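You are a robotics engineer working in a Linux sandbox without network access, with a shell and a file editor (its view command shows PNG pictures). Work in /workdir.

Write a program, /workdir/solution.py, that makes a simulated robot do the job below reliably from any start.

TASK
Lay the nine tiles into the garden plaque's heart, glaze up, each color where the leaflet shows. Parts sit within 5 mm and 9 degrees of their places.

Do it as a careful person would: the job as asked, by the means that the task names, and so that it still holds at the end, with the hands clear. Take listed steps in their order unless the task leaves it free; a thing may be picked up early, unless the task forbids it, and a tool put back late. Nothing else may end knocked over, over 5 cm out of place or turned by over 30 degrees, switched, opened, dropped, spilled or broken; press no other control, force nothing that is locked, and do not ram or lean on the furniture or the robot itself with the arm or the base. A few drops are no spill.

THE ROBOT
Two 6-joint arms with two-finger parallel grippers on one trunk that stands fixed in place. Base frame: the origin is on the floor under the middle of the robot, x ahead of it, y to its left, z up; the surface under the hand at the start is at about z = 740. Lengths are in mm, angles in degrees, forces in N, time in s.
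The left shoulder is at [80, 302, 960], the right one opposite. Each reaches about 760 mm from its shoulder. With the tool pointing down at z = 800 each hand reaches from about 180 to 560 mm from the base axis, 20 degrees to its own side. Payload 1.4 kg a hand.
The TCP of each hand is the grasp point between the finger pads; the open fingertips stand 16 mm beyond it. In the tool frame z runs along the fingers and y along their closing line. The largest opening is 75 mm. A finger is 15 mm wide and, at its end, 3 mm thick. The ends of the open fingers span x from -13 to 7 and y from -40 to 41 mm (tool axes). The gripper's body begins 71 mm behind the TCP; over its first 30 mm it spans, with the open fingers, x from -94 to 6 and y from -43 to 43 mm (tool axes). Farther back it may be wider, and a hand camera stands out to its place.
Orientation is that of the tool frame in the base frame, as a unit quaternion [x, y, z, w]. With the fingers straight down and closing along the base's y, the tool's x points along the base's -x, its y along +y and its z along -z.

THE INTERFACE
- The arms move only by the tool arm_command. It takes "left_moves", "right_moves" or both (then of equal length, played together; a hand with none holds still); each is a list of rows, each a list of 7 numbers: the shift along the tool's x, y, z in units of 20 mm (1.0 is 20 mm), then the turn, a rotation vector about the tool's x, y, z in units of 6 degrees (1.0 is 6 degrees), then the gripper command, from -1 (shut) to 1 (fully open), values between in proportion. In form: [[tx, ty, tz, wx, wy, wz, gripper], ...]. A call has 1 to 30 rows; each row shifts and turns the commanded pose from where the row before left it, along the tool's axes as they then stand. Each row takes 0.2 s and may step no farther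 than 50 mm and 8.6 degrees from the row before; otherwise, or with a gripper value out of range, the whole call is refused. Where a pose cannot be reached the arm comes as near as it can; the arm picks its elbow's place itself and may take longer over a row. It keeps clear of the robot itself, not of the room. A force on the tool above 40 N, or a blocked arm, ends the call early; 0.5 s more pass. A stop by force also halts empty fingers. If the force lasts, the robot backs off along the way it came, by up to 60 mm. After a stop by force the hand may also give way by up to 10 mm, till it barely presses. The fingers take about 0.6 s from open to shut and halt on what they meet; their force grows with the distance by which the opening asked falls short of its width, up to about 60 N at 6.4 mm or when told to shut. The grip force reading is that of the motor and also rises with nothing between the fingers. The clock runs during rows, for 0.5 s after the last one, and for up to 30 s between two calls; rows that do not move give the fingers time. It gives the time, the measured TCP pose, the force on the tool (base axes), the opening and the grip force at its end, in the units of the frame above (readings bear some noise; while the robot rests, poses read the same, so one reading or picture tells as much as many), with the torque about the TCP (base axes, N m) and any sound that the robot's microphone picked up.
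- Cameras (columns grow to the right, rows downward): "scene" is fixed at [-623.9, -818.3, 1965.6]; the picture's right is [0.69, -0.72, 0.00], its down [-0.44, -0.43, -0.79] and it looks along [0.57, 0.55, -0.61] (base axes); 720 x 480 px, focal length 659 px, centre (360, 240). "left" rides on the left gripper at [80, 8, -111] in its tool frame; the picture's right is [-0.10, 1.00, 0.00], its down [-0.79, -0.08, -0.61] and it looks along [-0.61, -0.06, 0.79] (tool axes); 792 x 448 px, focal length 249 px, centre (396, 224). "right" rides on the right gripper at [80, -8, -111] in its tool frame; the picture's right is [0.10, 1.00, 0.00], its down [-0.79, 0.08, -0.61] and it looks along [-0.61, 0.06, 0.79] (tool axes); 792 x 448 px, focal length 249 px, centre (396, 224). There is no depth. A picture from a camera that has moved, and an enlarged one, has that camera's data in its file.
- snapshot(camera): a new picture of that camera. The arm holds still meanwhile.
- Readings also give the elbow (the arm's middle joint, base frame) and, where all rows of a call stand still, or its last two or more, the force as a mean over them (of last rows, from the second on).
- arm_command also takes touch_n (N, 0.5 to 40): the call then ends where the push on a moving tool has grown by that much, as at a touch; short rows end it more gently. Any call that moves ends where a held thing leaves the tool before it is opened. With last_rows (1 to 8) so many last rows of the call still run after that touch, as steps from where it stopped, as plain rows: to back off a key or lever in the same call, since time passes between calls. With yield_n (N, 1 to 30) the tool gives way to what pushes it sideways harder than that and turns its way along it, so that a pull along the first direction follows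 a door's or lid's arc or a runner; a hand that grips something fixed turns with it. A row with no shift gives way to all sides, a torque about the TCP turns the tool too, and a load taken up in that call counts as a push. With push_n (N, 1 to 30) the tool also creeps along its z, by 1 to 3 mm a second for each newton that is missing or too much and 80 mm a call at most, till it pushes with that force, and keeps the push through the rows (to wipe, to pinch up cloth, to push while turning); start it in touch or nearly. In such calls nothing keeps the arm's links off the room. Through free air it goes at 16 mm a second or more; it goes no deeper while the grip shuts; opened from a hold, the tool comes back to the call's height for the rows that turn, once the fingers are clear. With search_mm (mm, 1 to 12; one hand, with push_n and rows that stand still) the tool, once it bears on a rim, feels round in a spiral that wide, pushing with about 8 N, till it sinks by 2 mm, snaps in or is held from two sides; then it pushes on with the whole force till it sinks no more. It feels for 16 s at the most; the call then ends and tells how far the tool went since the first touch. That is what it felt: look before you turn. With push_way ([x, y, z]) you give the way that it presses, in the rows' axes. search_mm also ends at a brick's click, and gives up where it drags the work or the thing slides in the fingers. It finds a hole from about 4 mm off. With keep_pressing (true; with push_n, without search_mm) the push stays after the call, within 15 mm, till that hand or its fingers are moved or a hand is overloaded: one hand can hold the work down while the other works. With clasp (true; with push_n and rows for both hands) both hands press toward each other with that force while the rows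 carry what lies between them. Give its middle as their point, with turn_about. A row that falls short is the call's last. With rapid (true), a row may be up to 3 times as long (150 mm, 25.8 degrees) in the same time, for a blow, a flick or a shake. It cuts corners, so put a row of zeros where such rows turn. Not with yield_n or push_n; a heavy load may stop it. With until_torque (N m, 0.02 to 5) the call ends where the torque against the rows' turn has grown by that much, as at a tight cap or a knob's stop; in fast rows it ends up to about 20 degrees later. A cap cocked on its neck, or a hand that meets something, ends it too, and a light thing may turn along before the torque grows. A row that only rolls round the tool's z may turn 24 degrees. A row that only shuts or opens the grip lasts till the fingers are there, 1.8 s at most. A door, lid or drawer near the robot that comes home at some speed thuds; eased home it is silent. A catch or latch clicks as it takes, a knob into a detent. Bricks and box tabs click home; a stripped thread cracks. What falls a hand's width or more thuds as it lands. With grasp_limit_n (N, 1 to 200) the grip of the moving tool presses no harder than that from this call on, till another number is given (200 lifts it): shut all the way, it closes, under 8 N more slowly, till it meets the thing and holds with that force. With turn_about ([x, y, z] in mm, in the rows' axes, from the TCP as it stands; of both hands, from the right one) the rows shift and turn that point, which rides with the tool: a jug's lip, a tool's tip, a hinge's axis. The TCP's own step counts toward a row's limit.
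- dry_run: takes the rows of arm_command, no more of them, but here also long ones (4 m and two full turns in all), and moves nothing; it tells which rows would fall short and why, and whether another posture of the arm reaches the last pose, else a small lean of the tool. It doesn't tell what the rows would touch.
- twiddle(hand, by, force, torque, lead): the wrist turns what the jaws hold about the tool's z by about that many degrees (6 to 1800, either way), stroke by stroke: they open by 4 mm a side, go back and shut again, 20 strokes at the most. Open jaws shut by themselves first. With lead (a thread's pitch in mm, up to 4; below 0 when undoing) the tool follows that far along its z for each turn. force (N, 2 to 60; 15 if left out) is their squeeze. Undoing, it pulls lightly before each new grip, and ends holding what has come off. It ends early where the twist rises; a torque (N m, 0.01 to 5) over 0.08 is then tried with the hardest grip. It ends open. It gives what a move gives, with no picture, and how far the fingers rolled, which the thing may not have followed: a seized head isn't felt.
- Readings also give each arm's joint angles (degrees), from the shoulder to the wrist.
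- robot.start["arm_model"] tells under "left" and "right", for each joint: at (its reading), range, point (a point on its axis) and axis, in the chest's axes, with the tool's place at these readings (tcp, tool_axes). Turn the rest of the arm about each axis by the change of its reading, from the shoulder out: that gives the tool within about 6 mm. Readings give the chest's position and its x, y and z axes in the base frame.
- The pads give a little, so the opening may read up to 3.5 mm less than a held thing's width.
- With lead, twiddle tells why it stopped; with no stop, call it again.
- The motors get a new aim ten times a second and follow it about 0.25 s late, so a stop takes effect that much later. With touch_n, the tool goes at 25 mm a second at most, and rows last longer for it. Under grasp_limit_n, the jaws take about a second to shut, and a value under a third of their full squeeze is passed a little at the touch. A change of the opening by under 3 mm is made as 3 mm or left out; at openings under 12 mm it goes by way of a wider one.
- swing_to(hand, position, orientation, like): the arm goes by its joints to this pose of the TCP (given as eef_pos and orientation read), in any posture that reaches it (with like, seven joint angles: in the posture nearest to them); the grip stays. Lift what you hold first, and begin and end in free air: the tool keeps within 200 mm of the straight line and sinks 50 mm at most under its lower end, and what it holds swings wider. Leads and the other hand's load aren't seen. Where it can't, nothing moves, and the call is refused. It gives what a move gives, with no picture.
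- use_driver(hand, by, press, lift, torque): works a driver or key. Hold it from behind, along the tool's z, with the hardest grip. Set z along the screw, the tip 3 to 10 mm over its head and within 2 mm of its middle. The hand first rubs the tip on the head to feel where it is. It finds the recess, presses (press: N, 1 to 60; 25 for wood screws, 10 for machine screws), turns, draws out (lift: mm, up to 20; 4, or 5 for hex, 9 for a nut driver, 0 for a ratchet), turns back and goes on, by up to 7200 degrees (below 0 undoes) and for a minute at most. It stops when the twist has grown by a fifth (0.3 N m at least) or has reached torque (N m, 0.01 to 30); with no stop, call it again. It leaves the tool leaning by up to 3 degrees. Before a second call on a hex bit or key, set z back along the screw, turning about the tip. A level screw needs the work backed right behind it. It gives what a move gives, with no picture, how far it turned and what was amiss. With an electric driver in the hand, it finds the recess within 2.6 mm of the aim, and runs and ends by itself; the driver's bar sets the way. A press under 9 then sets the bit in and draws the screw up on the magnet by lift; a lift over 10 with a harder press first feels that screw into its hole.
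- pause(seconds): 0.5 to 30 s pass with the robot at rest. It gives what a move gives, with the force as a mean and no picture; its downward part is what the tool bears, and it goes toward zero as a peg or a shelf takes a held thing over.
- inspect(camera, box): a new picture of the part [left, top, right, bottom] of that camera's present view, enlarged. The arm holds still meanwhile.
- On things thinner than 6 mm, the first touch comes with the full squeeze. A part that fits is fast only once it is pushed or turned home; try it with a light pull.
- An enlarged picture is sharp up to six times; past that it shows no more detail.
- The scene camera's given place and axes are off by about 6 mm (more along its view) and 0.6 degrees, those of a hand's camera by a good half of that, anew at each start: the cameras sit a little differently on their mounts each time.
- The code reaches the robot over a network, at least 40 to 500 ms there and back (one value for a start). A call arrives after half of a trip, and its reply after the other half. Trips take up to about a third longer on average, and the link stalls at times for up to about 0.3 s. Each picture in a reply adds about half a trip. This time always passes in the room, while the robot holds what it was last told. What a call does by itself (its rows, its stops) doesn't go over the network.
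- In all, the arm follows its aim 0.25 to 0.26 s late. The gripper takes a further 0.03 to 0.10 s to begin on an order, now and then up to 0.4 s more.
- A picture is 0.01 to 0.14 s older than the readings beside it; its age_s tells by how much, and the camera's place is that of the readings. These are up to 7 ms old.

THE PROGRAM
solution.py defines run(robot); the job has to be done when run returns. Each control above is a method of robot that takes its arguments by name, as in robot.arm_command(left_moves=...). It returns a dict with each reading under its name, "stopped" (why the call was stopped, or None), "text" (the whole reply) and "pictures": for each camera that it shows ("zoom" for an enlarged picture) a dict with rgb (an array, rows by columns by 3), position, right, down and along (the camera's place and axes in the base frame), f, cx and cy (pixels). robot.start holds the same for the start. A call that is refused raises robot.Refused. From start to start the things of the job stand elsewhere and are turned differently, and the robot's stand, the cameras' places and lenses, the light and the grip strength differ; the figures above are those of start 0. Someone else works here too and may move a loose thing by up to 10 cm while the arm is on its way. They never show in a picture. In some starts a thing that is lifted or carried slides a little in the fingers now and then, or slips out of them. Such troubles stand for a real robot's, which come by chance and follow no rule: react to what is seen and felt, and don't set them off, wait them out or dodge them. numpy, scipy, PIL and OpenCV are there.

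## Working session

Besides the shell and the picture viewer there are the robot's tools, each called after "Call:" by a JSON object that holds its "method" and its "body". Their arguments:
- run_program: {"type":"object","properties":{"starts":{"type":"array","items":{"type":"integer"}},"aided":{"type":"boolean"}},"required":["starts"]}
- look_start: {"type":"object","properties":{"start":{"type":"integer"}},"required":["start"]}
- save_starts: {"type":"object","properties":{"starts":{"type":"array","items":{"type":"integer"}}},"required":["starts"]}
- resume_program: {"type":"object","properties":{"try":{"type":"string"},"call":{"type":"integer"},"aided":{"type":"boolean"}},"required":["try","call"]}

Start 0 reads:
time_s: 0.0
left_eef_pos: [315.0, 330.4, 957.0]
left_orientation: [0.007, 1.0, 0.0, -0.011]
left_ft_force: [-0.9, -0.7, 0.4]
left_ft_torque: [0.01, 0.01, 0.01]
left_gripper_width: 75.0
left_grasp_force: 0.0
left_joint angles: [-5.6, 7.6, 0.0, 101.9, 71.8, 90.1, -6.4]
left_elbow: [115.1, 304.9, 1222.0]
right_eef_pos: [303.1, -393.7, 955.2]
right_orientation: [0.003, 1.0, -0.007, -0.003]
right_ft_force: [-0.6, -0.4, 0.4]
right_ft_torque: [-0.01, 0.0, 0.02]
right_gripper_width: 75.0
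right_grasp_force: 0.1
right_joint angles: [-17.7, 6.9, 0.0, 102.9, 70.3, 90.8, -17.3]
right_elbow: [109.0, -315.9, 1222.0]
chest position: [-0.1, -0.0, 960.0]
chest axes: [[1.0, 0.0, 0.0], [0.0, 1.0, 0.0], [0.0, 0.0, 1.0]]
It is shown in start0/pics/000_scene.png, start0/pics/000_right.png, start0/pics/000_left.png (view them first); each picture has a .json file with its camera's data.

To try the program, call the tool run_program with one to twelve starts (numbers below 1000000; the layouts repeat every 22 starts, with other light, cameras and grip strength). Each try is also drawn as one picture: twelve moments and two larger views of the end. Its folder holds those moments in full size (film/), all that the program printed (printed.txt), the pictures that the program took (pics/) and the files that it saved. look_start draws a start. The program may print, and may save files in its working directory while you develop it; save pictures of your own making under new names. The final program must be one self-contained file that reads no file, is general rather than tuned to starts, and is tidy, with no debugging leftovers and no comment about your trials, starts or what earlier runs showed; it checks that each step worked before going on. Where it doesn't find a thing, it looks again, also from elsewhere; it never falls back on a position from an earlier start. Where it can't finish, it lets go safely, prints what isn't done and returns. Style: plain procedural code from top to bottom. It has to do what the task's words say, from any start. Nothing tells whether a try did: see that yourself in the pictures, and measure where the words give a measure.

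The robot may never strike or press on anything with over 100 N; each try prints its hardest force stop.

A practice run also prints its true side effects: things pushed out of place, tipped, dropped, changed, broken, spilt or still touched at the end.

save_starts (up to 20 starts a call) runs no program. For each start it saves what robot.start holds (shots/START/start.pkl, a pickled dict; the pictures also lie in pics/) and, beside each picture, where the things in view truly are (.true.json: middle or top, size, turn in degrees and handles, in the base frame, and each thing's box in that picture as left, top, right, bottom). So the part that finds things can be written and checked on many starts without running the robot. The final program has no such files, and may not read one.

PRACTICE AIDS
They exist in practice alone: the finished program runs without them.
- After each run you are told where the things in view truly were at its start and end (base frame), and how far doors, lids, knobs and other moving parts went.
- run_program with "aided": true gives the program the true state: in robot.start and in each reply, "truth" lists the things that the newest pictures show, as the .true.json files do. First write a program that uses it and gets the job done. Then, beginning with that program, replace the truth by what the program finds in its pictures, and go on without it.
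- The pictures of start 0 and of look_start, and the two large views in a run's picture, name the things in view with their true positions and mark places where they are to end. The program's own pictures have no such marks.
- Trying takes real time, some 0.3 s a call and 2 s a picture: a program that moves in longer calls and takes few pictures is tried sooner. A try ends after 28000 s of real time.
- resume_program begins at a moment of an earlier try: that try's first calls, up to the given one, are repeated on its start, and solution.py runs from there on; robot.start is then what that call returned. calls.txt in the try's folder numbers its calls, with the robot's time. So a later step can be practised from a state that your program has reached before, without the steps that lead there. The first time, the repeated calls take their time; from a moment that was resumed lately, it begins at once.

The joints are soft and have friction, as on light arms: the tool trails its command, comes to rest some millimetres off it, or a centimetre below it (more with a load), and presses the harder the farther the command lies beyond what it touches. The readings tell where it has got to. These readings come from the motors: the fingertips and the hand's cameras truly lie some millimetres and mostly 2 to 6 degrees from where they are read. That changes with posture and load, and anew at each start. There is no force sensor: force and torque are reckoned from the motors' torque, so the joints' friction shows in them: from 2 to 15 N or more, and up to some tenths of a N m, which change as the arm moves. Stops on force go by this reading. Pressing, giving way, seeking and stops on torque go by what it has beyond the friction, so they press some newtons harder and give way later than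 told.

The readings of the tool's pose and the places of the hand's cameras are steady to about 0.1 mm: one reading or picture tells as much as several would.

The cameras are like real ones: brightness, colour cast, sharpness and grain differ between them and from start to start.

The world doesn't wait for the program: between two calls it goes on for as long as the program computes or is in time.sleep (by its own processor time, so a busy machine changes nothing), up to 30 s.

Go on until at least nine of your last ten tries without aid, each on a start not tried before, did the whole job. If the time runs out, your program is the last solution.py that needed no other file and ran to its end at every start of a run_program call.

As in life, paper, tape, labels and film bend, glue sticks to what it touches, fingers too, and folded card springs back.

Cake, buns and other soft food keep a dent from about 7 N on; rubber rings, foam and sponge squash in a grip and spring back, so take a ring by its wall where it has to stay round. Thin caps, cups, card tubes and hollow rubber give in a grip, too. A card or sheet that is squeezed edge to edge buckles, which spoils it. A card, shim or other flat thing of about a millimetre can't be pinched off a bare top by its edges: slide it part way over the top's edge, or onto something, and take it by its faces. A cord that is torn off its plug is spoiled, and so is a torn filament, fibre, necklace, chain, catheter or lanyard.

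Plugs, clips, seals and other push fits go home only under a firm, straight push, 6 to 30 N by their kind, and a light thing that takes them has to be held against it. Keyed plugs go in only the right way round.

```bash
cd /workdir; ls -laR . | head -50; cat start0/pics/*.json; nproc; free -g; python3 -c "import cv2, scipy, numpy; print(cv2.__version__, scipy.__version__, numpy.__version__)"
```

```text
.:
total 16
drwxr-xr-x  4 agent agent 4096 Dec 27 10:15 .
drwxr-xr-x 22 root  root  4096 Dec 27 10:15 ..
drwxr-xr-x  2 agent agent 4096 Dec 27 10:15 pics
drwxr-xr-x  3 agent agent 4096 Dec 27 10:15 start0

./pics:
total 8
drwxr-xr-x 2 agent agent 4096 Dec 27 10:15 .
drwxr-xr-x 4 agent agent 4096 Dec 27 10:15 ..

./start0:
total 12
drwxr-xr-x 3 agent agent 4096 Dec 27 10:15 .
drwxr-xr-x 4 agent agent 4096 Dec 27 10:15 ..
drwxr-xr-x 2 agent agent 4096 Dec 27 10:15 pics

./start0/pics:
total 1428
drwxr-xr-x 2 agent agent   4096 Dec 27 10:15 .
drwxr-xr-x 3 agent agent   4096 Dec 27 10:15 ..
-rw-r--r-- 1 agent agent    198 Jan  1  1970 000_left.json
-rw-r--r-- 1 agent agent 452394 Jan  1  1970 000_left.png
-rw-r--r-- 1 agent agent    198 Jan  1  1970 000_right.json
-rw-r--r-- 1 agent agent 467166 Jan  1  1970 000_right.png
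-rw-r--r-- 1 agent agent    197 Jan  1  1970 000_scene.json
-rw-r--r-- 1 agent agent 514142 Jan  1  1970 000_scene.png
{"position": [237.4, 339.1, 1070.3], "right": [0.1107, 0.9939, -0.0012], "down": [0.7999, -0.0885, 0.5935], "along": [0.5897, -0.0667, -0.8048], "f": 248.9, "cx": 396.0, "cy": 224.0, "age_s": 0.026}{"position": [222.7, -398.8, 1067.8], "right": [-0.0912, 0.9957, -0.0113], "down": [0.7925, 0.0794, 0.6048], "along": [0.6031, 0.0462, -0.7964], "f": 248.9, "cx": 396.0, "cy": 224.0, "age_s": 0.044}{"position": [-623.9, -818.3, 1965.6], "right": [0.6946, -0.7194, 0.0], "down": [-0.4422, -0.427, -0.7887], "along": [0.5674, 0.5479, -0.6147], "f": 659.4, "cx": 360.0, "cy": 240.0, "age_s": 0.079}2
               total        used        free      shared  buff/cache   available
Mem:               3           0           3           0           0           3
Swap:              0           0           0
4.12.0 1.16.1 2.3.5
```

View /workdir/start0/pics/000_scene.png

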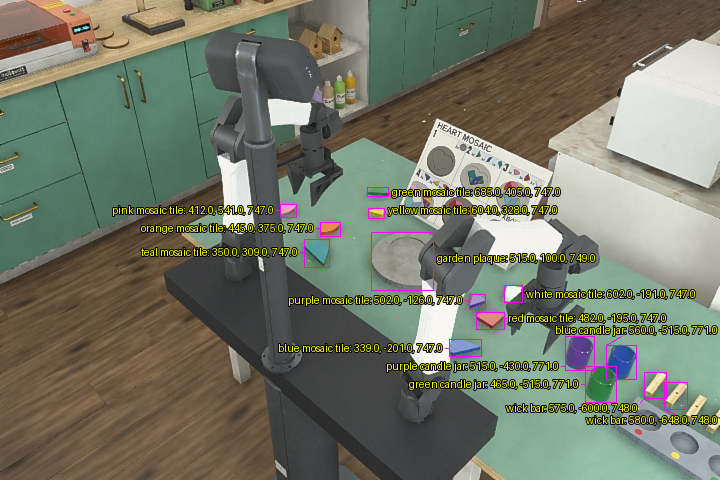

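View /workdir/start0/pics/000_right.png

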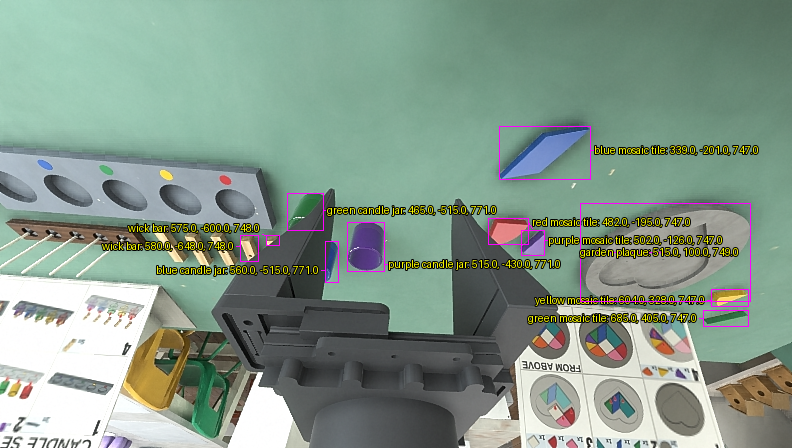

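View /workdir/start0/pics/000_left.png

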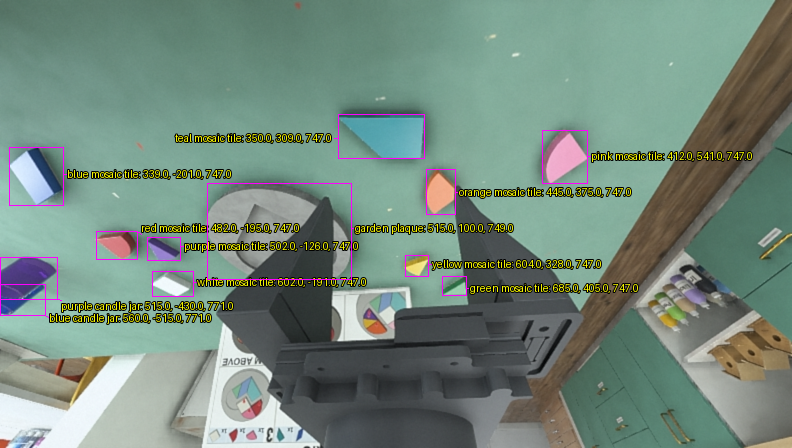

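Call:
{"method": "save_starts", "body": {"starts": [0,1,2,3,4,5,6,7,8,9,10,11,12,13,14,15,16,17,18,19]}}

```text
shots/0: start.pkl, pics/000_scene.true.json, pics/000_right.true.json, pics/000_left.true.json
shots/1: start.pkl, pics/000_scene.true.json, pics/000_right.true.json, pics/000_left.true.json
shots/2: start.pkl, pics/000_scene.true.json, pics/000_right.true.json, pics/000_left.true.json
shots/3: start.pkl, pics/000_scene.true.json, pics/000_right.true.json, pics/000_left.true.json
shots/4: start.pkl, pics/000_scene.true.json, pics/000_right.true.json, pics/000_left.true.json
shots/5: start.pkl, pics/000_scene.true.json, pics/000_right.true.json, pics/000_left.true.json
shots/6: start.pkl, pics/000_scene.true.json, pics/000_right.true.json, pics/000_left.true.json
shots/7: start.pkl, pics/000_scene.true.json, pics/000_right.true.json, pics/000_left.true.json
shots/8: start.pkl, pics/000_scene.true.json, pics/000_right.true.json, pics/000_left.true.json
shots/9: start.pkl, pics/000_scene.true.json, pics/000_right.true.json, pics/000_left.true.json
shots/10: start.pkl, pics/000_scene.true.json, pics/000_right.true.json, pics/000_left.true.json
shots/11: start.pkl, pics/000_scene.true.json, pics/000_right.true.json, pics/000_left.true.json
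shots/12: start.pkl, pics/000_scene.true.json, pics/000_right.true.json, pics/000_left.true.json
shots/13: start.pkl, pics/000_scene.true.json, pics/000_right.true.json, pics/000_left.true.json
shots/14: start.pkl, pics/000_scene.true.json, pics/000_right.true.json, pics/000_left.true.json
shots/15: start.pkl, pics/000_scene.true.json, pics/000_right.true.json, pics/000_left.true.json
shots/16: start.pkl, pics/000_scene.true.json, pics/000_right.true.json, pics/000_left.true.json
shots/17: start.pkl, pics/000_scene.true.json, pics/000_right.true.json, pics/000_left.true.json
shots/18: start.pkl, pics/000_scene.true.json, pics/000_right.true.json, pics/000_left.true.json
shots/19: start.pkl, pics/000_scene.true.json, pics/000_right.true.json, pics/000_left.true.json
```

Call:
{"method": "look_start", "body": {"start": 1}}

```text
time_s: 0.0
left_eef_pos: [346.4, 189.0, 958.3]
left_orientation: [0.001, 1.0, -0.004, 0.0]
left_ft_force: [-0.5, 0.5, 1.0]
left_ft_torque: [0.0, 0.0, 0.02]
left_gripper_width: 74.9
left_grasp_force: 0.0
left_joint angles: [18.4, 16.7, 0.0, 90.4, 72.8, 89.5, 18.3]
left_elbow: [151.0, 270.1, 1213.0]
right_eef_pos: [304.0, -137.5, 1007.6]
right_orientation: [-0.002, 1.0, 0.006, 0.002]
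right_ft_force: [0.7, 0.2, 0.5]
right_ft_torque: [0.01, 0.01, 0.0]
right_gripper_width: 74.9
right_grasp_force: 0.1
right_joint angles: [29.2, 12.7, 0.0, 84.1, 82.7, 89.5, 29.0]
right_elbow: [127.9, -261.9, 1218.0]
chest position: [0.0, 0.3, 960.0]
chest axes: [[1.0, 0.0, 0.0], [0.0, 1.0, 0.0], [0.0, 0.0, 1.0]]
pictures: runs/002_start1/pics/000_scene.png, runs/002_start1/pics/000_right.png, runs/002_start1/pics/000_left.png
```

```bash
cd /workdir; ls -R shots/0; cat shots/0/pics/000_scene.true.json; echo; cat shots/0/pics/000_left.true.json; echo; python3 -c "
import pickle
d=pickle.load(open('shots/0/start.pkl','rb'))
for k,v in d.items():
    if k=='pictures':
        for c,p in v.items(): print(c,{a:(b.shape if a=='rgb' else b) for a,b in p.items()})
    else: print(k,':',v)
"
```

```text
shots/0:
pics
start.pkl

shots/0/pics:
000_left.json
000_left.png
000_left.true.json
000_right.json
000_right.png
000_right.true.json
000_scene.json
000_scene.png
000_scene.true.json
{"time_s": 0.0, "things": [{"name": "teal mosaic tile", "centre": [350.0, 309.0, 747.0], "size": [52.0, 105.0, 15.0], "yaw": -9.0, "tilt": 0, "foot_top_z": [740.0, 755.0], "box": [304, 239, 329, 267]}, {"name": "orange mosaic tile", "centre": [445.0, 375.0, 747.0], "size": [52.0, 52.0, 15.0], "yaw": -142.0, "tilt": 0, "foot_top_z": [740.0, 755.0], "box": [320, 222, 340, 236]}, {"name": "green mosaic tile", "centre": [685.0, 405.0, 747.0], "size": [51.0, 51.0, 15.0], "yaw": 87.0, "tilt": 0, "foot_top_z": [740.0, 755.0], "box": [367, 187, 388, 196]}, {"name": "yellow mosaic tile", "centre": [604.0, 328.0, 747.0], "size": [50.0, 36.0, 15.0], "yaw": -25.0, "tilt": 0, "foot_top_z": [740.0, 755.0], "box": [368, 208, 384, 218]}, {"name": "pink mosaic tile", "centre": [412.0, 541.0, 747.0], "size": [52.0, 52.0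, 15.0], "yaw": -139.0, "tilt": 0, "foot_top_z": [740.0, 755.0], "box": [280, 204, 296, 217]}, {"name": "blue mosaic tile", "centre": [339.0, -201.0, 747.0], "size": [103.0, 52.0, 15.0], "yaw": -73.0, "tilt": 0, "foot_top_z": [740.0, 755.0], "box": [449, 339, 481, 356]}, {"name": "red mosaic tile", "centre": [482.0, -195.0, 747.0], "size": [52.0, 52.0, 15.0], "yaw": -89.0, "tilt": 0, "foot_top_z": [740.0, 755.0], "box": [476, 312, 504, 329]}, {"name": "purple mosaic tile", "centre": [502.0, -126.0, 747.0], "size": [36.0, 50.0, 15.0], "yaw": 70.0, "tilt": 0, "foot_top_z": [740.0, 755.0], "box": [469, 294, 485, 309]}, {"name": "white mosaic tile", "centre": [602.0, -191.0, 747.0], "size": [52.0, 52.0, 15.0], "yaw": -65.0, "tilt": 0, "foot_top_z": [740.0, 755.0], "box": [504, 285, 522, 302]}, {"name": "green candle jar", "centre": [465.0, -515.0, 771.0], "size": [56.0, 56.0, 62.0], "yaw": -90.0, "tilt": 0, "foot_top_z": [740.0, 802.0], "box": [585, 366, 616, 402]}, {"name": "purple candle jar", "centre": [515.0, -430.0, 771.0], "size": [56.0, 56.0, 62.0], "yaw": -90.0, "tilt": 0, "foot_top_z": [740.0, 802.0], "box": [565, 336, 594, 370]}, {"name": "blue candle jar", "centre": [560.0, -515.0, 771.0], "size": [56.0, 56.0, 62.0], "yaw": -90.0, "tilt": 0, "foot_top_z": [740.0, 802.0], "box": [606, 345, 636, 379]}, {"name": "garden plaque", "centre": [515.0, 100.0, 749.0], "size": [238.0, 238.0, 18.0], "yaw": -90.0, "tilt": 0, "foot_top_z": [740.0, 758.0], "box": [371, 232, 433, 290]}, {"name": "wick bar", "centre": [575.0, -600.0, 748.0], "size": [76.0, 16.0, 16.0], "yaw": 2.0, "tilt": 0, "foot_top_z": [740.0, 756.0], "box": [644, 372, 666, 398]}, {"name": "wick bar", "centre": [580.0, -648.0, 748.0], "size": [76.0, 16.0, 16.0], "yaw": -1.0, "tilt": 0, "foot_top_z": [740.0, 756.0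], "box": [664, 382, 687, 409]}]}
{"time_s": 0.0, "things": [{"name": "teal mosaic tile", "centre": [350.0, 309.0, 747.0], "size": [52.0, 105.0, 15.0], "yaw": -9.0, "tilt": 0, "foot_top_z": [740.0, 755.0], "box": [338, 114, 424, 158]}, {"name": "orange mosaic tile", "centre": [445.0, 375.0, 747.0], "size": [52.0, 52.0, 15.0], "yaw": -142.0, "tilt": 0, "foot_top_z": [740.0, 755.0], "box": [426, 169, 455, 214]}, {"name": "green mosaic tile", "centre": [685.0, 405.0, 747.0], "size": [51.0, 51.0, 15.0], "yaw": 87.0, "tilt": 0, "foot_top_z": [740.0, 755.0], "box": [442, 276, 466, 295]}, {"name": "yellow mosaic tile", "centre": [604.0, 328.0, 747.0], "size": [50.0, 36.0, 15.0], "yaw": -25.0, "tilt": 0, "foot_top_z": [740.0, 755.0], "box": [405, 255, 428, 276]}, {"name": "pink mosaic tile", "centre": [412.0, 541.0, 747.0], "size": [52.0, 52.0, 15.0], "yaw": -139.0, "tilt": 0, "foot_top_z": [740.0, 755.0], "box": [542, 130, 587, 183]}, {"name": "blue mosaic tile", "centre": [339.0, -201.0, 747.0], "size": [103.0, 52.0, 15.0], "yaw": -73.0, "tilt": 0, "foot_top_z": [740.0, 755.0], "box": [9, 147, 63, 205]}, {"name": "red mosaic tile", "centre": [482.0, -195.0, 747.0], "size": [52.0, 52.0, 15.0], "yaw": -89.0, "tilt": 0, "foot_top_z": [740.0, 755.0], "box": [96, 231, 137, 259]}, {"name": "purple mosaic tile", "centre": [502.0, -126.0, 747.0], "size": [36.0, 50.0, 15.0], "yaw": 70.0, "tilt": 0, "foot_top_z": [740.0, 755.0], "box": [147, 237, 180, 260]}, {"name": "white mosaic tile", "centre": [602.0, -191.0, 747.0], "size": [52.0, 52.0, 15.0], "yaw": -65.0, "tilt": 0, "foot_top_z": [740.0, 755.0], "box": [152, 271, 193, 296]}, {"name": "green candle jar", "centre": [465.0, -515.0, 771.0], "size": [56.0, 56.0, 62.0], "yaw": -90.0, "tilt": 0, "foot_top_z": [740.0, 802.0]}, {"name": "purple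 candle jar", "centre": [515.0, -430.0, 771.0], "size": [56.0, 56.0, 62.0], "yaw": -90.0, "tilt": 0, "foot_top_z": [740.0, 802.0], "box": [0, 257, 57, 299]}, {"name": "blue candle jar", "centre": [560.0, -515.0, 771.0], "size": [56.0, 56.0, 62.0], "yaw": -90.0, "tilt": 0, "foot_top_z": [740.0, 802.0], "box": [0, 284, 45, 315]}, {"name": "garden plaque", "centre": [515.0, 100.0, 749.0], "size": [238.0, 238.0, 18.0], "yaw": -90.0, "tilt": 0, "foot_top_z": [740.0, 758.0], "box": [207, 183, 351, 279]}, {"name": "wick bar", "centre": [575.0, -600.0, 748.0], "size": [76.0, 16.0, 16.0], "yaw": 2.0, "tilt": 0, "foot_top_z": [740.0, 756.0]}, {"name": "wick bar", "centre": [580.0, -648.0, 748.0], "size": [76.0, 16.0, 16.0], "yaw": -1.0, "tilt": 0, "foot_top_z": [740.0, 756.0]}]}
stopped : None
text : time_s: 0.0
left_eef_pos: [315.0, 330.4, 957.0]
left_orientation: [0.007, 1.0, 0.0, -0.011]
left_ft_force: [-0.9, -0.7, 0.4]
left_ft_torque: [0.01, 0.01, 0.01]
left_gripper_width: 75.0
left_grasp_force: 0.0
left_joint angles: [-5.6, 7.6, 0.0, 101.9, 71.8, 90.1, -6.4]
left_elbow: [115.1, 304.9, 1222.0]
right_eef_pos: [303.1, -393.7, 955.2]
right_orientation: [0.003, 1.0, -0.007, -0.003]
right_ft_force: [-0.6, -0.4, 0.4]
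right_ft_torque: [-0.01, 0.0, 0.02]
right_gripper_width: 75.0
right_grasp_force: 0.1
right_joint angles: [-17.7, 6.9, 0.0, 102.9, 70.3, 90.8, -17.3]
right_elbow: [109.0, -315.9, 1222.0]
chest position: [-0.1, -0.0, 960.0]
chest axes: [[1.0, 0.0, 0.0], [0.0, 1.0, 0.0], [0.0, 0.0, 1.0]]
time_s : 0.0
left_eef_pos : [315.0, 330.4, 957.0]
left_orientation : [0.007, 1.0, 0.0, -0.011]
left_ft_force : [-0.9, -0.7, 0.4]
left_ft_torque : [0.01, 0.01, 0.01]
left_gripper_width : 75.0
left_grasp_force : 0.0
left_joint angles : [-5.6, 7.6, 0.0, 101.9, 71.8, 90.1, -6.4]
left_elbow : [115.1, 304.9, 1222.0]
right_eef_pos : [303.1, -393.7, 955.2]
right_orientation : [0.003, 1.0, -0.007, -0.003]
right_ft_force : [-0.6, -0.4, 0.4]
right_ft_torque : [-0.01, 0.0, 0.02]
right_gripper_width : 75.0
right_grasp_force : 0.1
right_joint angles : [-17.7, 6.9, 0.0, 102.9, 70.3, 90.8, -17.3]
right_elbow : [109.0, -315.9, 1222.0]
chest position : [-0.1, -0.0, 960.0]
chest axes : [[1.0, 0.0, 0.0], [0.0, 1.0, 0.0], [0.0, 0.0, 1.0]]
scene {'position': array([-623.9, -818.3, 1965.6]), 'right': array([ 0.6946, -0.7194,  0.    ]), 'down': array([-0.4422, -0.427 , -0.7887]), 'along': array([ 0.5674,  0.5479, -0.6147]), 'f': 659.4, 'cx': 360.0, 'cy': 240.0, 'age_s': 0.079, 'rgb': (480, 720, 3)}
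right {'position': array([ 222.7, -398.8, 1067.8]), 'right': array([-0.0912,  0.9957, -0.0113]), 'down': array([0.7925, 0.0794, 0.6048]), 'along': array([ 0.6031,  0.0462, -0.7964]), 'f': 248.9, 'cx': 396.0, 'cy': 224.0, 'age_s': 0.044, 'rgb': (448, 792, 3)}
left {'position': array([ 237.4,  339.1, 1070.3]), 'right': array([ 0.1107,  0.9939, -0.0012]), 'down': array([ 0.7999, -0.0885,  0.5935]), 'along': array([ 0.5897, -0.0667, -0.8048]), 'f': 248.9, 'cx': 396.0, 'cy': 224.0, 'age_s': 0.026, 'rgb': (448, 792, 3)}
arm_model : {'left': {'at': [-5.65, 7.62, 0.0, 101.89, 71.77, 90.14, -6.4], 'range': [[-148.0, 173.0], [-88.0, 118.0], [0.0, 0.0], [2.0, 175.0], [-88.0, 88.0], [2.0, 178.0], [-118.0, 118.0]], 'point': [[60.0, 300.0, -40.9], [79.9, 301.9, 0.0], [79.9, 301.9, 0.0], [114.7, 305.4, 261.7], [364.5, 330.1, 236.4], [402.1, 333.8, 161.5], [362.0, 329.9, 127.1]], 'axis': [[0.0, 0.0, -1.0], [-0.0984, 0.9951, 0.0], [0.0, 0.0, 0.0], [-0.0984, 0.9951, 0.0], [-0.0984, 0.9951, 0.0], [0.9949, 0.0984, -0.0224], [0.0226, -0.0002, 0.9997]], 'slides': [False, False, False, False, False, False, False], 'tcp': [315.1, 330.6, -2.9], 'tool_axes': [[-0.9997, 0.0131, 0.0226], [0.0131, 0.9999, -0.0001], [-0.0226, 0.0002, -0.9997]]}, 'right': {'at': [-17.65, 6.94, 0.0, 102.95, 70.28, 90.85, -17.3], 'range': [[-148.0, 173.0], [-88.0, 118.0], [0.0, 0.0], [2.0, 175.0], [-88.0, 88.0], [2.0, 178.0], [-118.0, 118.0]], 'point': [[60.0, -300.0, -40.9], [79.1, -306.0, 0.0], [79.1, -306.0, 0.0], [109.5, -315.7, 262.1], [348.5, -391.8, 235.1], [385.9, -403.7, 161.0], [348.0, -392.2, 125.8]], 'axis': [[0.0, 0.0, 1.0], [0.3032, 0.9529, 0.0], [0.0, 0.0, 0.0], [0.3032, 0.9529, 0.0], [0.3032, 0.9529, 0.0], [-0.9529, 0.3032, 0.0029], [-0.0073, -0.0132, -0.9999]], 'slides': [False, False, False, False, False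, False, False], 'tcp': [303.0, -393.7, -4.8], 'tool_axes': [[-1.0, 0.0061, 0.0072], [0.006, 0.9999, -0.0132], [-0.0073, -0.0132, -0.9999]]}}
```

View /workdir/runs/002_start1/pics/000_scene.png

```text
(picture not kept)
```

View /workdir/runs/002_start1/pics/000_left.png

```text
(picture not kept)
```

```bash
cd /workdir; cat > /tmp/lay.py <<'E'
import json,glob,pickle
import numpy as np
from PIL import Image
for s in range(22):
    try:
        d=pickle.load(open(f'shots/{s}/start.pkl','rb'))
    except: continue
    T={}
    for c in ['scene','left','right']:
        for t in json.load(open(f'shots/{s}/pics/000_{c}.true.json'))['things']:
            T[t['name']]=t
    print('==',s,d['left_eef_pos'],d['right_eef_pos'],d['chest position'],d['pictures']['scene']['position'],d['pictures']['scene']['f'],d['pictures']['left']['f'])
    for n,t in sorted(T.items()):
        if 'mosaic' in n or 'plaque' in n: print('   ',n,t['centre'],t['size'],t['yaw'],t['tilt'], [k for k in t if k not in('name','centre','size','yaw','tilt','foot_top_z','box')])
    print('   others',[(n,t['centre']) for n,t in T.items() if not('mosaic' in n or 'plaque' in n)])
E
python3 /tmp/lay.py
```

```text
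== 0 [315.0, 330.4, 957.0] [303.1, -393.7, 955.2] [-0.1, -0.0, 960.0] [-623.9 -818.3 1965.6] 659.4 248.9
    blue mosaic tile [339.0, -201.0, 747.0] [103.0, 52.0, 15.0] -73.0 0 []
    garden plaque [515.0, 100.0, 749.0] [238.0, 238.0, 18.0] -90.0 0 []
    green mosaic tile [685.0, 405.0, 747.0] [51.0, 51.0, 15.0] 87.0 0 []
    orange mosaic tile [445.0, 375.0, 747.0] [52.0, 52.0, 15.0] -142.0 0 []
    pink mosaic tile [412.0, 541.0, 747.0] [52.0, 52.0, 15.0] -139.0 0 []
    purple mosaic tile [502.0, -126.0, 747.0] [36.0, 50.0, 15.0] 70.0 0 []
    red mosaic tile [482.0, -195.0, 747.0] [52.0, 52.0, 15.0] -89.0 0 []
    teal mosaic tile [350.0, 309.0, 747.0] [52.0, 105.0, 15.0] -9.0 0 []
    white mosaic tile [602.0, -191.0, 747.0] [52.0, 52.0, 15.0] -65.0 0 []
    yellow mosaic tile [604.0, 328.0, 747.0] [50.0, 36.0, 15.0] -25.0 0 []
   others [('green candle jar', [465.0, -515.0, 771.0]), ('purple candle jar', [515.0, -430.0, 771.0]), ('blue candle jar', [560.0, -515.0, 771.0]), ('wick bar', [580.0, -648.0, 748.0])]
== 1 [346.4, 189.0, 958.3] [304.0, -137.5, 1007.6] [0.0, 0.3, 960.0] [ -80.6 -955.5 1544.7] 659.4 248.9
    blue mosaic tile [287.0, -51.0, 747.0] [103.0, 52.0, 15.0] 82.0 0 []
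    garden plaque [515.0, 0.0, 749.0] [238.0, 238.0, 18.0] -90.0 0 []
    green mosaic tile [552.0, 171.0, 747.0] [51.0, 51.0, 15.0] -132.0 0 []
    orange mosaic tile [585.0, 304.0, 747.0] [52.0, 52.0, 15.0] -124.0 0 []
    pink mosaic tile [369.0, 264.0, 747.0] [52.0, 52.0, 15.0] 166.0 0 []
    purple mosaic tile [388.0, -213.0, 747.0] [36.0, 50.0, 15.0] -3.0 0 []
    red mosaic tile [603.0, -331.0, 747.0] [52.0, 52.0, 15.0] -76.0 0 []
    teal mosaic tile [458.0, 222.0, 747.0] [52.0, 105.0, 15.0] -165.0 0 []
    white mosaic tile [495.0, -229.0, 747.0] [52.0, 52.0, 15.0] -11.0 0 []
    yellow mosaic tile [634.0, 167.0, 747.0] [50.0, 36.0, 15.0] -161.0 0 []
   others []
== 2 [281.4, 431.6, 957.1] [335.6, -201.3, 958.2] [-0.0, 0.1, 960.0] [ 246.7 -190.7 1813.9] 541.6 248.9
    blue mosaic tile [280.0, -222.0, 747.0] [103.0, 52.0, 15.0] 119.0 0 []
    garden plaque [515.0, -100.0, 749.0] [238.0, 238.0, 18.0] -90.0 0 []
    green mosaic tile [646.0, 65.0, 747.0] [51.0, 51.0, 15.0] -9.0 0 []
    orange mosaic tile [329.0, 172.0, 747.0] [52.0, 52.0, 15.0] 168.0 0 []
    pink mosaic tile [492.0, 181.0, 747.0] [52.0, 52.0, 15.0] 70.0 0 []
    purple mosaic tile [248.0, -359.0, 747.0] [36.0, 50.0, 15.0] 67.0 0 []
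    red mosaic tile [405.0, -327.0, 747.0] [52.0, 52.0, 15.0] 36.0 0 []
    teal mosaic tile [530.0, 76.0, 747.0] [52.0, 105.0, 15.0] -105.0 0 []
    white mosaic tile [545.0, -294.0, 747.0] [52.0, 52.0, 15.0] 23.0 0 []
    yellow mosaic tile [581.0, 252.0, 747.0] [50.0, 36.0, 15.0] -36.0 0 []
   others []
== 3 [268.0, 454.2, 1018.6] [256.0, -471.2, 956.3] [-0.0, 0.2, 960.0] [ 215.3 -641.  1623.9] 464.3 248.9
    blue mosaic tile [337.0, -144.0, 747.0] [103.0, 52.0, 15.0] 107.0 0 []
    green mosaic tile [321.0, 184.0, 747.0] [51.0, 51.0, 15.0] -86.0 0 []
    orange mosaic tile [560.0, 329.0, 747.0] [52.0, 52.0, 15.0] 66.0 0 []
    pink mosaic tile [455.0, 347.0, 747.0] [52.0, 52.0, 15.0] -41.0 0 []
    purple mosaic tile [512.0, -268.0, 747.0] [36.0, 50.0, 15.0] 89.0 0 []
    red mosaic tile [545.0, -374.0, 747.0] [52.0, 52.0, 15.0] 2.0 0 []
    teal mosaic tile [562.0, 161.0, 747.0] [52.0, 105.0, 15.0] 89.0 0 []
    white mosaic tile [760.0, -371.0, 747.0] [52.0, 52.0, 15.0] 59.0 0 []
    yellow mosaic tile [752.0, 206.0, 747.0] [50.0, 36.0, 15.0] -123.0 0 []
   others [('green candle jar', [515.0, -665.0, 771.0]), ('purple candle jar', [565.0, -580.0, 771.0])]
== 4 [353.1, 174.1, 958.5] [262.6, -462.6, 956.3] [-0.0, 0.1, 959.9] [ 195.5 -667.6 1555.2] 533.8 248.9
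    blue mosaic tile [525.0, -245.0, 747.0] [103.0, 52.0, 15.0] 168.0 0 []
    garden plaque [565.0, -50.0, 749.0] [238.0, 238.0, 18.0] -90.0 0 []
    green mosaic tile [472.0, 277.0, 747.0] [51.0, 51.0, 15.0] 100.0 0 []
    orange mosaic tile [333.0, 183.0, 747.0] [52.0, 52.0, 15.0] 155.0 0 []
    pink mosaic tile [470.0, 360.0, 747.0] [52.0, 52.0, 15.0] -175.0 0 []
    purple mosaic tile [548.0, -399.0, 747.0] [36.0, 50.0, 15.0] -141.0 0 []
    red mosaic tile [436.0, -410.0, 747.0] [52.0, 52.0, 15.0] 76.0 0 []
    teal mosaic tile [528.0, 143.0, 747.0] [52.0, 105.0, 15.0] -155.0 0 []
    white mosaic tile [639.0, -318.0, 747.0] [52.0, 52.0, 15.0] 97.0 0 []
    yellow mosaic tile [604.0, 334.0, 747.0] [50.0, 36.0, 15.0] 66.0 0 []
   others [('purple candle jar', [565.0, -580.0, 771.0]), ('green candle jar', [515.0, -665.0, 771.0])]
== 5 [223.5, 503.6, 989.9] [293.4, -418.7, 956.3] [0.0, 0.0, 960.1] [ -28.6 -329.3 1720. ] 656.2 248.9
    blue mosaic tile [483.0, -116.0, 747.0] [103.0, 52.0, 15.0] -179.0 0 []
    green mosaic tile [341.0, 250.0, 747.0] [51.0, 51.0, 15.0] -69.0 0 []
    orange mosaic tile [499.0, 406.0, 747.0] [52.0, 52.0, 15.0] 145.0 0 []
    pink mosaic tile [360.0, 504.0, 747.0] [52.0, 52.0, 15.0] 157.0 0 []
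    purple mosaic tile [362.0, -114.0, 747.0] [36.0, 50.0, 15.0] 169.0 0 []
    red mosaic tile [528.0, -310.0, 747.0] [52.0, 52.0, 15.0] 84.0 0 []
    teal mosaic tile [619.0, 323.0, 747.0] [52.0, 105.0, 15.0] 44.0 0 []
    white mosaic tile [637.0, -167.0, 747.0] [52.0, 52.0, 15.0] -44.0 0 []
    yellow mosaic tile [344.0, 174.0, 747.0] [50.0, 36.0, 15.0] -13.0 0 []
   others [('green candle jar', [465.0, -565.0, 771.0]), ('purple candle jar', [515.0, -480.0, 771.0]), ('blue candle jar', [560.0, -565.0, 771.0]), ('wick bar', [580.0, -698.0, 748.0])]
== 6 [241.1, 597.1, 958.2] [269.1, -40.5, 958.8] [-0.0, 0.3, 960.1] [-249.  1147.8 2173.6] 659.4 248.9
    blue mosaic tile [554.0, -79.0, 747.0] [103.0, 52.0, 15.0] -173.0 0 []
    garden plaque [515.0, 100.0, 749.0] [238.0, 238.0, 18.0] -90.0 0 []
    green mosaic tile [569.0, 353.0, 747.0] [51.0, 51.0, 15.0] 96.0 0 []
    orange mosaic tile [640.0, 537.0, 747.0] [52.0, 52.0, 15.0] 39.0 0 []
    pink mosaic tile [446.0, 554.0, 747.0] [52.0, 52.0, 15.0] 50.0 0 []
    purple mosaic tile [441.0, -223.0, 747.0] [36.0, 50.0, 15.0] -133.0 0 []
    red mosaic tile [305.0, -201.0, 747.0] [52.0, 52.0, 15.0] 88.0 0 []
    teal mosaic tile [337.0, 279.0, 747.0] [52.0, 105.0, 15.0] -78.0 0 []
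    white mosaic tile [590.0, -162.0, 747.0] [52.0, 52.0, 15.0] 148.0 0 []
    yellow mosaic tile [700.0, 442.0, 747.0] [50.0, 36.0, 15.0] -159.0 0 []
   others []
== 7 [280.2, 435.5, 955.1] [320.3, -228.7, 958.2] [-0.0, -0.1, 960.0] [ -10.6 -714.7 1910.3] 659.4 248.9
    blue mosaic tile [500.0, -293.0, 747.0] [103.0, 52.0, 15.0] 161.0 0 []
    garden plaque [515.0, -100.0, 749.0] [238.0, 238.0, 18.0] -90.0 0 []
    green mosaic tile [592.0, 64.0, 747.0] [51.0, 51.0, 15.0] -78.0 0 []
    orange mosaic tile [381.0, 147.0, 747.0] [52.0, 52.0, 15.0] 12.0 0 []
    pink mosaic tile [520.0, 168.0, 747.0] [52.0, 52.0, 15.0] 37.0 0 []
    purple mosaic tile [642.0, -284.0, 747.0] [36.0, 50.0, 15.0] 48.0 0 []
    red mosaic tile [472.0, -449.0, 747.0] [52.0, 52.0, 15.0] 137.0 0 []
    teal mosaic tile [394.0, 288.0, 747.0] [52.0, 105.0, 15.0] -148.0 0 []
    white mosaic tile [400.0, -329.0, 747.0] [52.0, 52.0, 15.0] -177.0 0 []
    yellow mosaic tile [491.0, 261.0, 747.0] [50.0, 36.0, 15.0] -134.0 0 []
   others []
== 8 [348.3, 184.3, 958.3] [309.0, -115.3, 987.2] [-0.1, 0.2, 960.0] [-220.9 -566.6 1801. ] 659.4 248.9
    blue mosaic tile [482.0, -174.0, 747.0] [103.0, 52.0, 15.0] -83.0 0 []
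    garden plaque [515.0, 50.0, 749.0] [238.0, 238.0, 18.0] -90.0 0 []
    green mosaic tile [546.0, 240.0, 747.0] [51.0, 51.0, 15.0] -54.0 0 []
    orange mosaic tile [405.0, 398.0, 747.0] [52.0, 52.0, 15.0] -58.0 0 []
    pink mosaic tile [456.0, 262.0, 747.0] [52.0, 52.0, 15.0] 15.0 0 []
    purple mosaic tile [473.0, -322.0, 747.0] [36.0, 50.0, 15.0] -53.0 0 []
    red mosaic tile [302.0, -179.0, 747.0] [52.0, 52.0, 15.0] -149.0 0 []
    teal mosaic tile [312.0, 127.0, 747.0] [52.0, 105.0, 15.0] 68.0 0 []
    white mosaic tile [620.0, -173.0, 747.0] [52.0, 52.0, 15.0] 140.0 0 []
    yellow mosaic tile [558.0, 341.0, 747.0] [50.0, 36.0, 15.0] 176.0 0 []
   others []
== 9 [283.2, 431.0, 955.7] [318.8, -232.5, 1011.4] [-0.1, 0.0, 959.9] [ 149.4  516.  1736.5] 462.2 248.9
    blue mosaic tile [382.0, -288.0, 747.0] [103.0, 52.0, 15.0] -30.0 0 []
    garden plaque [515.0, -100.0, 749.0] [238.0, 238.0, 18.0] -90.0 0 []
    green mosaic tile [560.0, 171.0, 747.0] [51.0, 51.0, 15.0] -50.0 0 []
    orange mosaic tile [395.0, 146.0, 747.0] [52.0, 52.0, 15.0] 53.0 0 []
    pink mosaic tile [467.0, 249.0, 747.0] [52.0, 52.0, 15.0] -81.0 0 []
    purple mosaic tile [708.0, -430.0, 747.0] [36.0, 50.0, 15.0] -40.0 0 []
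    red mosaic tile [567.0, -364.0, 747.0] [52.0, 52.0, 15.0] -57.0 0 []
    teal mosaic tile [286.0, -42.0, 747.0] [52.0, 105.0, 15.0] 166.0 0 []
    white mosaic tile [698.0, -328.0, 747.0] [52.0, 52.0, 15.0] 177.0 0 []
    yellow mosaic tile [609.0, 256.0, 747.0] [50.0, 36.0, 15.0] -80.0 0 []
   others []
== 10 [292.3, 411.6, 955.3] [362.4, -274.7, 957.8] [0.1, 0.1, 960.2] [  30.8 -407.7 2131. ] 619.0 248.9
    blue mosaic tile [503.0, -373.0, 747.0] [103.0, 52.0, 15.0] -12.0 0 []
    garden plaque [515.0, -100.0, 749.0] [238.0, 238.0, 18.0] -90.0 0 []
    green mosaic tile [622.0, 102.0, 747.0] [51.0, 51.0, 15.0] -87.0 0 []
    orange mosaic tile [421.0, 197.0, 747.0] [52.0, 52.0, 15.0] 173.0 0 []
    pink mosaic tile [457.0, 276.0, 747.0] [52.0, 52.0, 15.0] -25.0 0 []
    purple mosaic tile [560.0, -288.0, 747.0] [36.0, 50.0, 15.0] -163.0 0 []
    red mosaic tile [392.0, -505.0, 747.0] [52.0, 52.0, 15.0] 157.0 0 []
    teal mosaic tile [390.0, 77.0, 747.0] [52.0, 105.0, 15.0] -95.0 0 []
    white mosaic tile [516.0, -525.0, 747.0] [52.0, 52.0, 15.0] -34.0 0 []
    yellow mosaic tile [352.0, -148.0, 747.0] [50.0, 36.0, 15.0] -140.0 0 []
   others [('purple candle jar', [515.0, -630.0, 771.0])]
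== 11 [266.0, 581.0, 960.0] [293.2, -410.2, 956.6] [0.1, 0.1, 960.2] [-430.9 -834.6 2080.1] 659.4 248.9
    blue mosaic tile [498.0, -114.0, 747.0] [103.0, 52.0, 15.0] -52.0 0 []
    green mosaic tile [640.0, 410.0, 747.0] [51.0, 51.0, 15.0] 96.0 0 []
    orange mosaic tile [362.0, 389.0, 747.0] [52.0, 52.0, 15.0] 85.0 0 []
    pink mosaic tile [509.0, 376.0, 747.0] [52.0, 52.0, 15.0] 76.0 0 []
    purple mosaic tile [250.0, -81.0, 747.0] [36.0, 50.0, 15.0] -102.0 0 []
    red mosaic tile [527.0, -229.0, 747.0] [52.0, 52.0, 15.0] 97.0 0 []
    teal mosaic tile [592.0, 262.0, 747.0] [52.0, 105.0, 15.0] -92.0 0 []
    white mosaic tile [662.0, -85.0, 747.0] [52.0, 52.0, 15.0] 22.0 0 []
    yellow mosaic tile [334.0, 200.0, 747.0] [50.0, 36.0, 15.0] -131.0 0 []
   others [('green candle jar', [465.0, -515.0, 771.0]), ('purple candle jar', [515.0, -430.0, 771.0]), ('blue candle jar', [560.0, -515.0, 771.0]), ('wick bar', [580.0, -648.0, 748.0])]
== 12 [352.7, 234.6, 958.5] [276.8, -447.0, 956.3] [-0.0, 0.0, 960.0] [ 248.4 -637.  1593.3] 545.6 248.9
    blue mosaic tile [318.0, -154.0, 747.0] [103.0, 52.0, 15.0] -61.0 0 []
    garden plaque [515.0, 0.0, 749.0] [238.0, 238.0, 18.0] -90.0 0 []
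    green mosaic tile [650.0, 214.0, 747.0] [51.0, 51.0, 15.0] 179.0 0 []
    orange mosaic tile [415.0, 297.0, 747.0] [52.0, 52.0, 15.0] 142.0 0 []
    pink mosaic tile [514.0, 411.0, 747.0] [52.0, 52.0, 15.0] 79.0 0 []
    purple mosaic tile [651.0, -246.0, 747.0] [36.0, 50.0, 15.0] -137.0 0 []
    red mosaic tile [553.0, -344.0, 747.0] [52.0, 52.0, 15.0] 126.0 0 []
    teal mosaic tile [373.0, 183.0, 747.0] [52.0, 105.0, 15.0] -91.0 0 []
    white mosaic tile [558.0, -213.0, 747.0] [52.0, 52.0, 15.0] -6.0 0 []
    yellow mosaic tile [363.0, 492.0, 747.0] [50.0, 36.0, 15.0] -155.0 0 []
   others [('green candle jar', [465.0, -615.0, 771.0]), ('purple candle jar', [515.0, -530.0, 771.0]), ('wick bar', [575.0, -700.0, 748.0])]
== 13 [284.3, 428.1, 976.7] [351.6, -179.2, 957.8] [0.1, -0.1, 959.9] [ 282.4 -709.3 1619.3] 481.7 248.9
    blue mosaic tile [301.0, -305.0, 747.0] [103.0, 52.0, 15.0] -76.0 0 []
    garden plaque [515.0, -100.0, 749.0] [238.0, 238.0, 18.0] -90.0 0 []
    green mosaic tile [720.0, 125.0, 747.0] [51.0, 51.0, 15.0] 129.0 0 []
    orange mosaic tile [275.0, 102.0, 747.0] [52.0, 52.0, 15.0] 13.0 0 []
    pink mosaic tile [278.0, 228.0, 747.0] [52.0, 52.0, 15.0] 57.0 0 []
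    purple mosaic tile [621.0, -309.0, 747.0] [36.0, 50.0, 15.0] -155.0 0 []
    red mosaic tile [529.0, -369.0, 747.0] [52.0, 52.0, 15.0] -71.0 0 []
    teal mosaic tile [543.0, 89.0, 747.0] [52.0, 105.0, 15.0] -5.0 0 []
    white mosaic tile [563.0, -490.0, 747.0] [52.0, 52.0, 15.0] -20.0 0 []
    yellow mosaic tile [593.0, 206.0, 747.0] [50.0, 36.0, 15.0] -105.0 0 []
   others []
== 14 [316.5, 107.1, 959.3] [265.3, -463.4, 1003.8] [0.0, -0.0, 960.0] [ 254.   476.3 1662.3] 499.4 248.9
    blue mosaic tile [514.0, -210.0, 747.0] [103.0, 52.0, 15.0] 66.0 0 []
    garden plaque [515.0, 0.0, 749.0] [238.0, 238.0, 18.0] -90.0 0 []
    green mosaic tile [626.0, 168.0, 747.0] [51.0, 51.0, 15.0] -117.0 0 []
    orange mosaic tile [401.0, 196.0, 747.0] [52.0, 52.0, 15.0] 122.0 0 []
    pink mosaic tile [449.0, 357.0, 747.0] [52.0, 52.0, 15.0] 107.0 0 []
    purple mosaic tile [520.0, -366.0, 747.0] [36.0, 50.0, 15.0] 179.0 0 []
    red mosaic tile [358.0, -264.0, 747.0] [52.0, 52.0, 15.0] -59.0 0 []
    teal mosaic tile [318.0, 93.0, 747.0] [52.0, 105.0, 15.0] -68.0 0 []
    white mosaic tile [661.0, -321.0, 747.0] [52.0, 52.0, 15.0] -85.0 0 []
    yellow mosaic tile [514.0, 279.0, 747.0] [50.0, 36.0, 15.0] 173.0 0 []
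   others [('green candle jar', [465.0, -615.0, 771.0]), ('purple candle jar', [515.0, -530.0, 771.0]), ('blue candle jar', [560.0, -615.0, 771.0])]
== 15 [253.5, 478.0, 988.7] [306.1, -132.6, 958.7] [0.0, -0.1, 960.0] [-192.5 -889.3 2244. ] 659.4 248.9
    blue mosaic tile [356.0, -308.0, 747.0] [103.0, 52.0, 15.0] 174.0 0 []
    garden plaque [515.0, 0.0, 749.0] [238.0, 238.0, 18.0] -90.0 0 []
    green mosaic tile [503.0, 236.0, 747.0] [51.0, 51.0, 15.0] -172.0 0 []
    orange mosaic tile [310.0, 236.0, 747.0] [52.0, 52.0, 15.0] 21.0 0 []
    pink mosaic tile [476.0, 341.0, 747.0] [52.0, 52.0, 15.0] -60.0 0 []
    purple mosaic tile [453.0, -413.0, 747.0] [36.0, 50.0, 15.0] 47.0 0 []
    red mosaic tile [575.0, -233.0, 747.0] [52.0, 52.0, 15.0] -146.0 0 []
    teal mosaic tile [621.0, 272.0, 747.0] [52.0, 105.0, 15.0] -97.0 0 []
    white mosaic tile [548.0, -419.0, 747.0] [52.0, 52.0, 15.0] -142.0 0 []
    yellow mosaic tile [635.0, 451.0, 747.0] [50.0, 36.0, 15.0] 123.0 0 []
   others []
== 16 [311.0, 127.1, 1008.0] [344.3, -242.8, 983.2] [-0.1, -0.0, 960.0] [  81.1  640.8 1946.3] 607.8 248.9
    blue mosaic tile [322.0, -237.0, 747.0] [103.0, 52.0, 15.0] -47.0 0 []
    garden plaque [515.0, -100.0, 749.0] [238.0, 238.0, 18.0] -90.0 0 []
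    green mosaic tile [650.0, 82.0, 747.0] [51.0, 51.0, 15.0] 54.0 0 []
    orange mosaic tile [346.0, 278.0, 747.0] [52.0, 52.0, 15.0] -10.0 0 []
    pink mosaic tile [441.0, 373.0, 747.0] [52.0, 52.0, 15.0] 101.0 0 []
    purple mosaic tile [383.0, -407.0, 747.0] [36.0, 50.0, 15.0] 126.0 0 []
    red mosaic tile [649.0, -366.0, 747.0] [52.0, 52.0, 15.0] -144.0 0 []
    teal mosaic tile [532.0, 73.0, 747.0] [52.0, 105.0, 15.0] 80.0 0 []
    white mosaic tile [486.0, -420.0, 747.0] [52.0, 52.0, 15.0] 164.0 0 []
    yellow mosaic tile [340.0, -22.0, 747.0] [50.0, 36.0, 15.0] -51.0 0 []
   others []
== 17 [265.1, 455.5, 956.6] [344.7, -192.4, 958.0] [-0.1, -0.0, 960.1] [   45.1 -1004.8  1588.2] 658.9 248.9
    blue mosaic tile [374.0, -276.0, 747.0] [103.0, 52.0, 15.0] -71.0 0 []
    garden plaque [515.0, -50.0, 749.0] [238.0, 238.0, 18.0] -90.0 0 []
    green mosaic tile [721.0, 204.0, 747.0] [51.0, 51.0, 15.0] -102.0 0 []
    orange mosaic tile [403.0, 151.0, 747.0] [52.0, 52.0, 15.0] 44.0 0 []
    pink mosaic tile [724.0, 319.0, 747.0] [52.0, 52.0, 15.0] 101.0 0 []
    purple mosaic tile [573.0, -227.0, 747.0] [36.0, 50.0, 15.0] -146.0 0 []
    red mosaic tile [530.0, -335.0, 747.0] [52.0, 52.0, 15.0] 61.0 0 []
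    teal mosaic tile [563.0, 151.0, 747.0] [52.0, 105.0, 15.0] 37.0 0 []
    white mosaic tile [353.0, -390.0, 747.0] [52.0, 52.0, 15.0] 59.0 0 []
    yellow mosaic tile [443.0, 241.0, 747.0] [50.0, 36.0, 15.0] -91.0 0 []
   others []
== 18 [362.2, 471.8, 955.6] [348.9, -248.2, 957.9] [0.0, -0.0, 959.9] [ 109.3 -712.9 1508.3] 462.6 248.9
    blue mosaic tile [385.0, -278.0, 747.0] [103.0, 52.0, 15.0] 171.0 0 []
    garden plaque [515.0, -100.0, 749.0] [238.0, 238.0, 18.0] -90.0 0 []
    green mosaic tile [583.0, 155.0, 747.0] [51.0, 51.0, 15.0] 174.0 0 []
    orange mosaic tile [376.0, 128.0, 747.0] [52.0, 52.0, 15.0] -37.0 0 []
    pink mosaic tile [663.0, 286.0, 747.0] [52.0, 52.0, 15.0] -43.0 0 []
    purple mosaic tile [563.0, -268.0, 747.0] [36.0, 50.0, 15.0] 167.0 0 []
    red mosaic tile [362.0, -437.0, 747.0] [52.0, 52.0, 15.0] -85.0 0 []
    teal mosaic tile [289.0, -37.0, 747.0] [52.0, 105.0, 15.0] -95.0 0 []
    white mosaic tile [513.0, -403.0, 747.0] [52.0, 52.0, 15.0] 108.0 0 []
    yellow mosaic tile [482.0, 311.0, 747.0] [50.0, 36.0, 15.0] 9.0 0 []
   others []
== 19 [270.5, 452.4, 956.9] [290.8, -163.5, 1025.1] [-0.0, 0.1, 960.0] [ 222.  -806.8 1425.6] 488.1 248.9
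    blue mosaic tile [417.0, -292.0, 747.0] [103.0, 52.0, 15.0] 173.0 0 []
    garden plaque [515.0, -100.0, 749.0] [238.0, 238.0, 18.0] -90.0 0 []
    green mosaic tile [598.0, 99.0, 747.0] [51.0, 51.0, 15.0] 177.0 0 []
    orange mosaic tile [453.0, 278.0, 747.0] [52.0, 52.0, 15.0] 92.0 0 []
    pink mosaic tile [407.0, 392.0, 747.0] [52.0, 52.0, 15.0] 148.0 0 []
    purple mosaic tile [540.0, -372.0, 747.0] [36.0, 50.0, 15.0] 85.0 0 []
    red mosaic tile [580.0, -280.0, 747.0] [52.0, 52.0, 15.0] 176.0 0 []
    teal mosaic tile [449.0, 183.0, 747.0] [52.0, 105.0, 15.0] 113.0 0 []
    white mosaic tile [351.0, -454.0, 747.0] [52.0, 52.0, 15.0] 58.0 0 []
    yellow mosaic tile [648.0, 206.0, 747.0] [50.0, 36.0, 15.0] 176.0 0 []
   others []
```

Call:
{"method": "save_starts", "body": {"starts": [20,21]}}

```text
shots/20: start.pkl, pics/000_scene.true.json, pics/000_right.true.json, pics/000_left.true.json
shots/21: start.pkl, pics/000_scene.true.json, pics/000_right.true.json, pics/000_left.true.json
```

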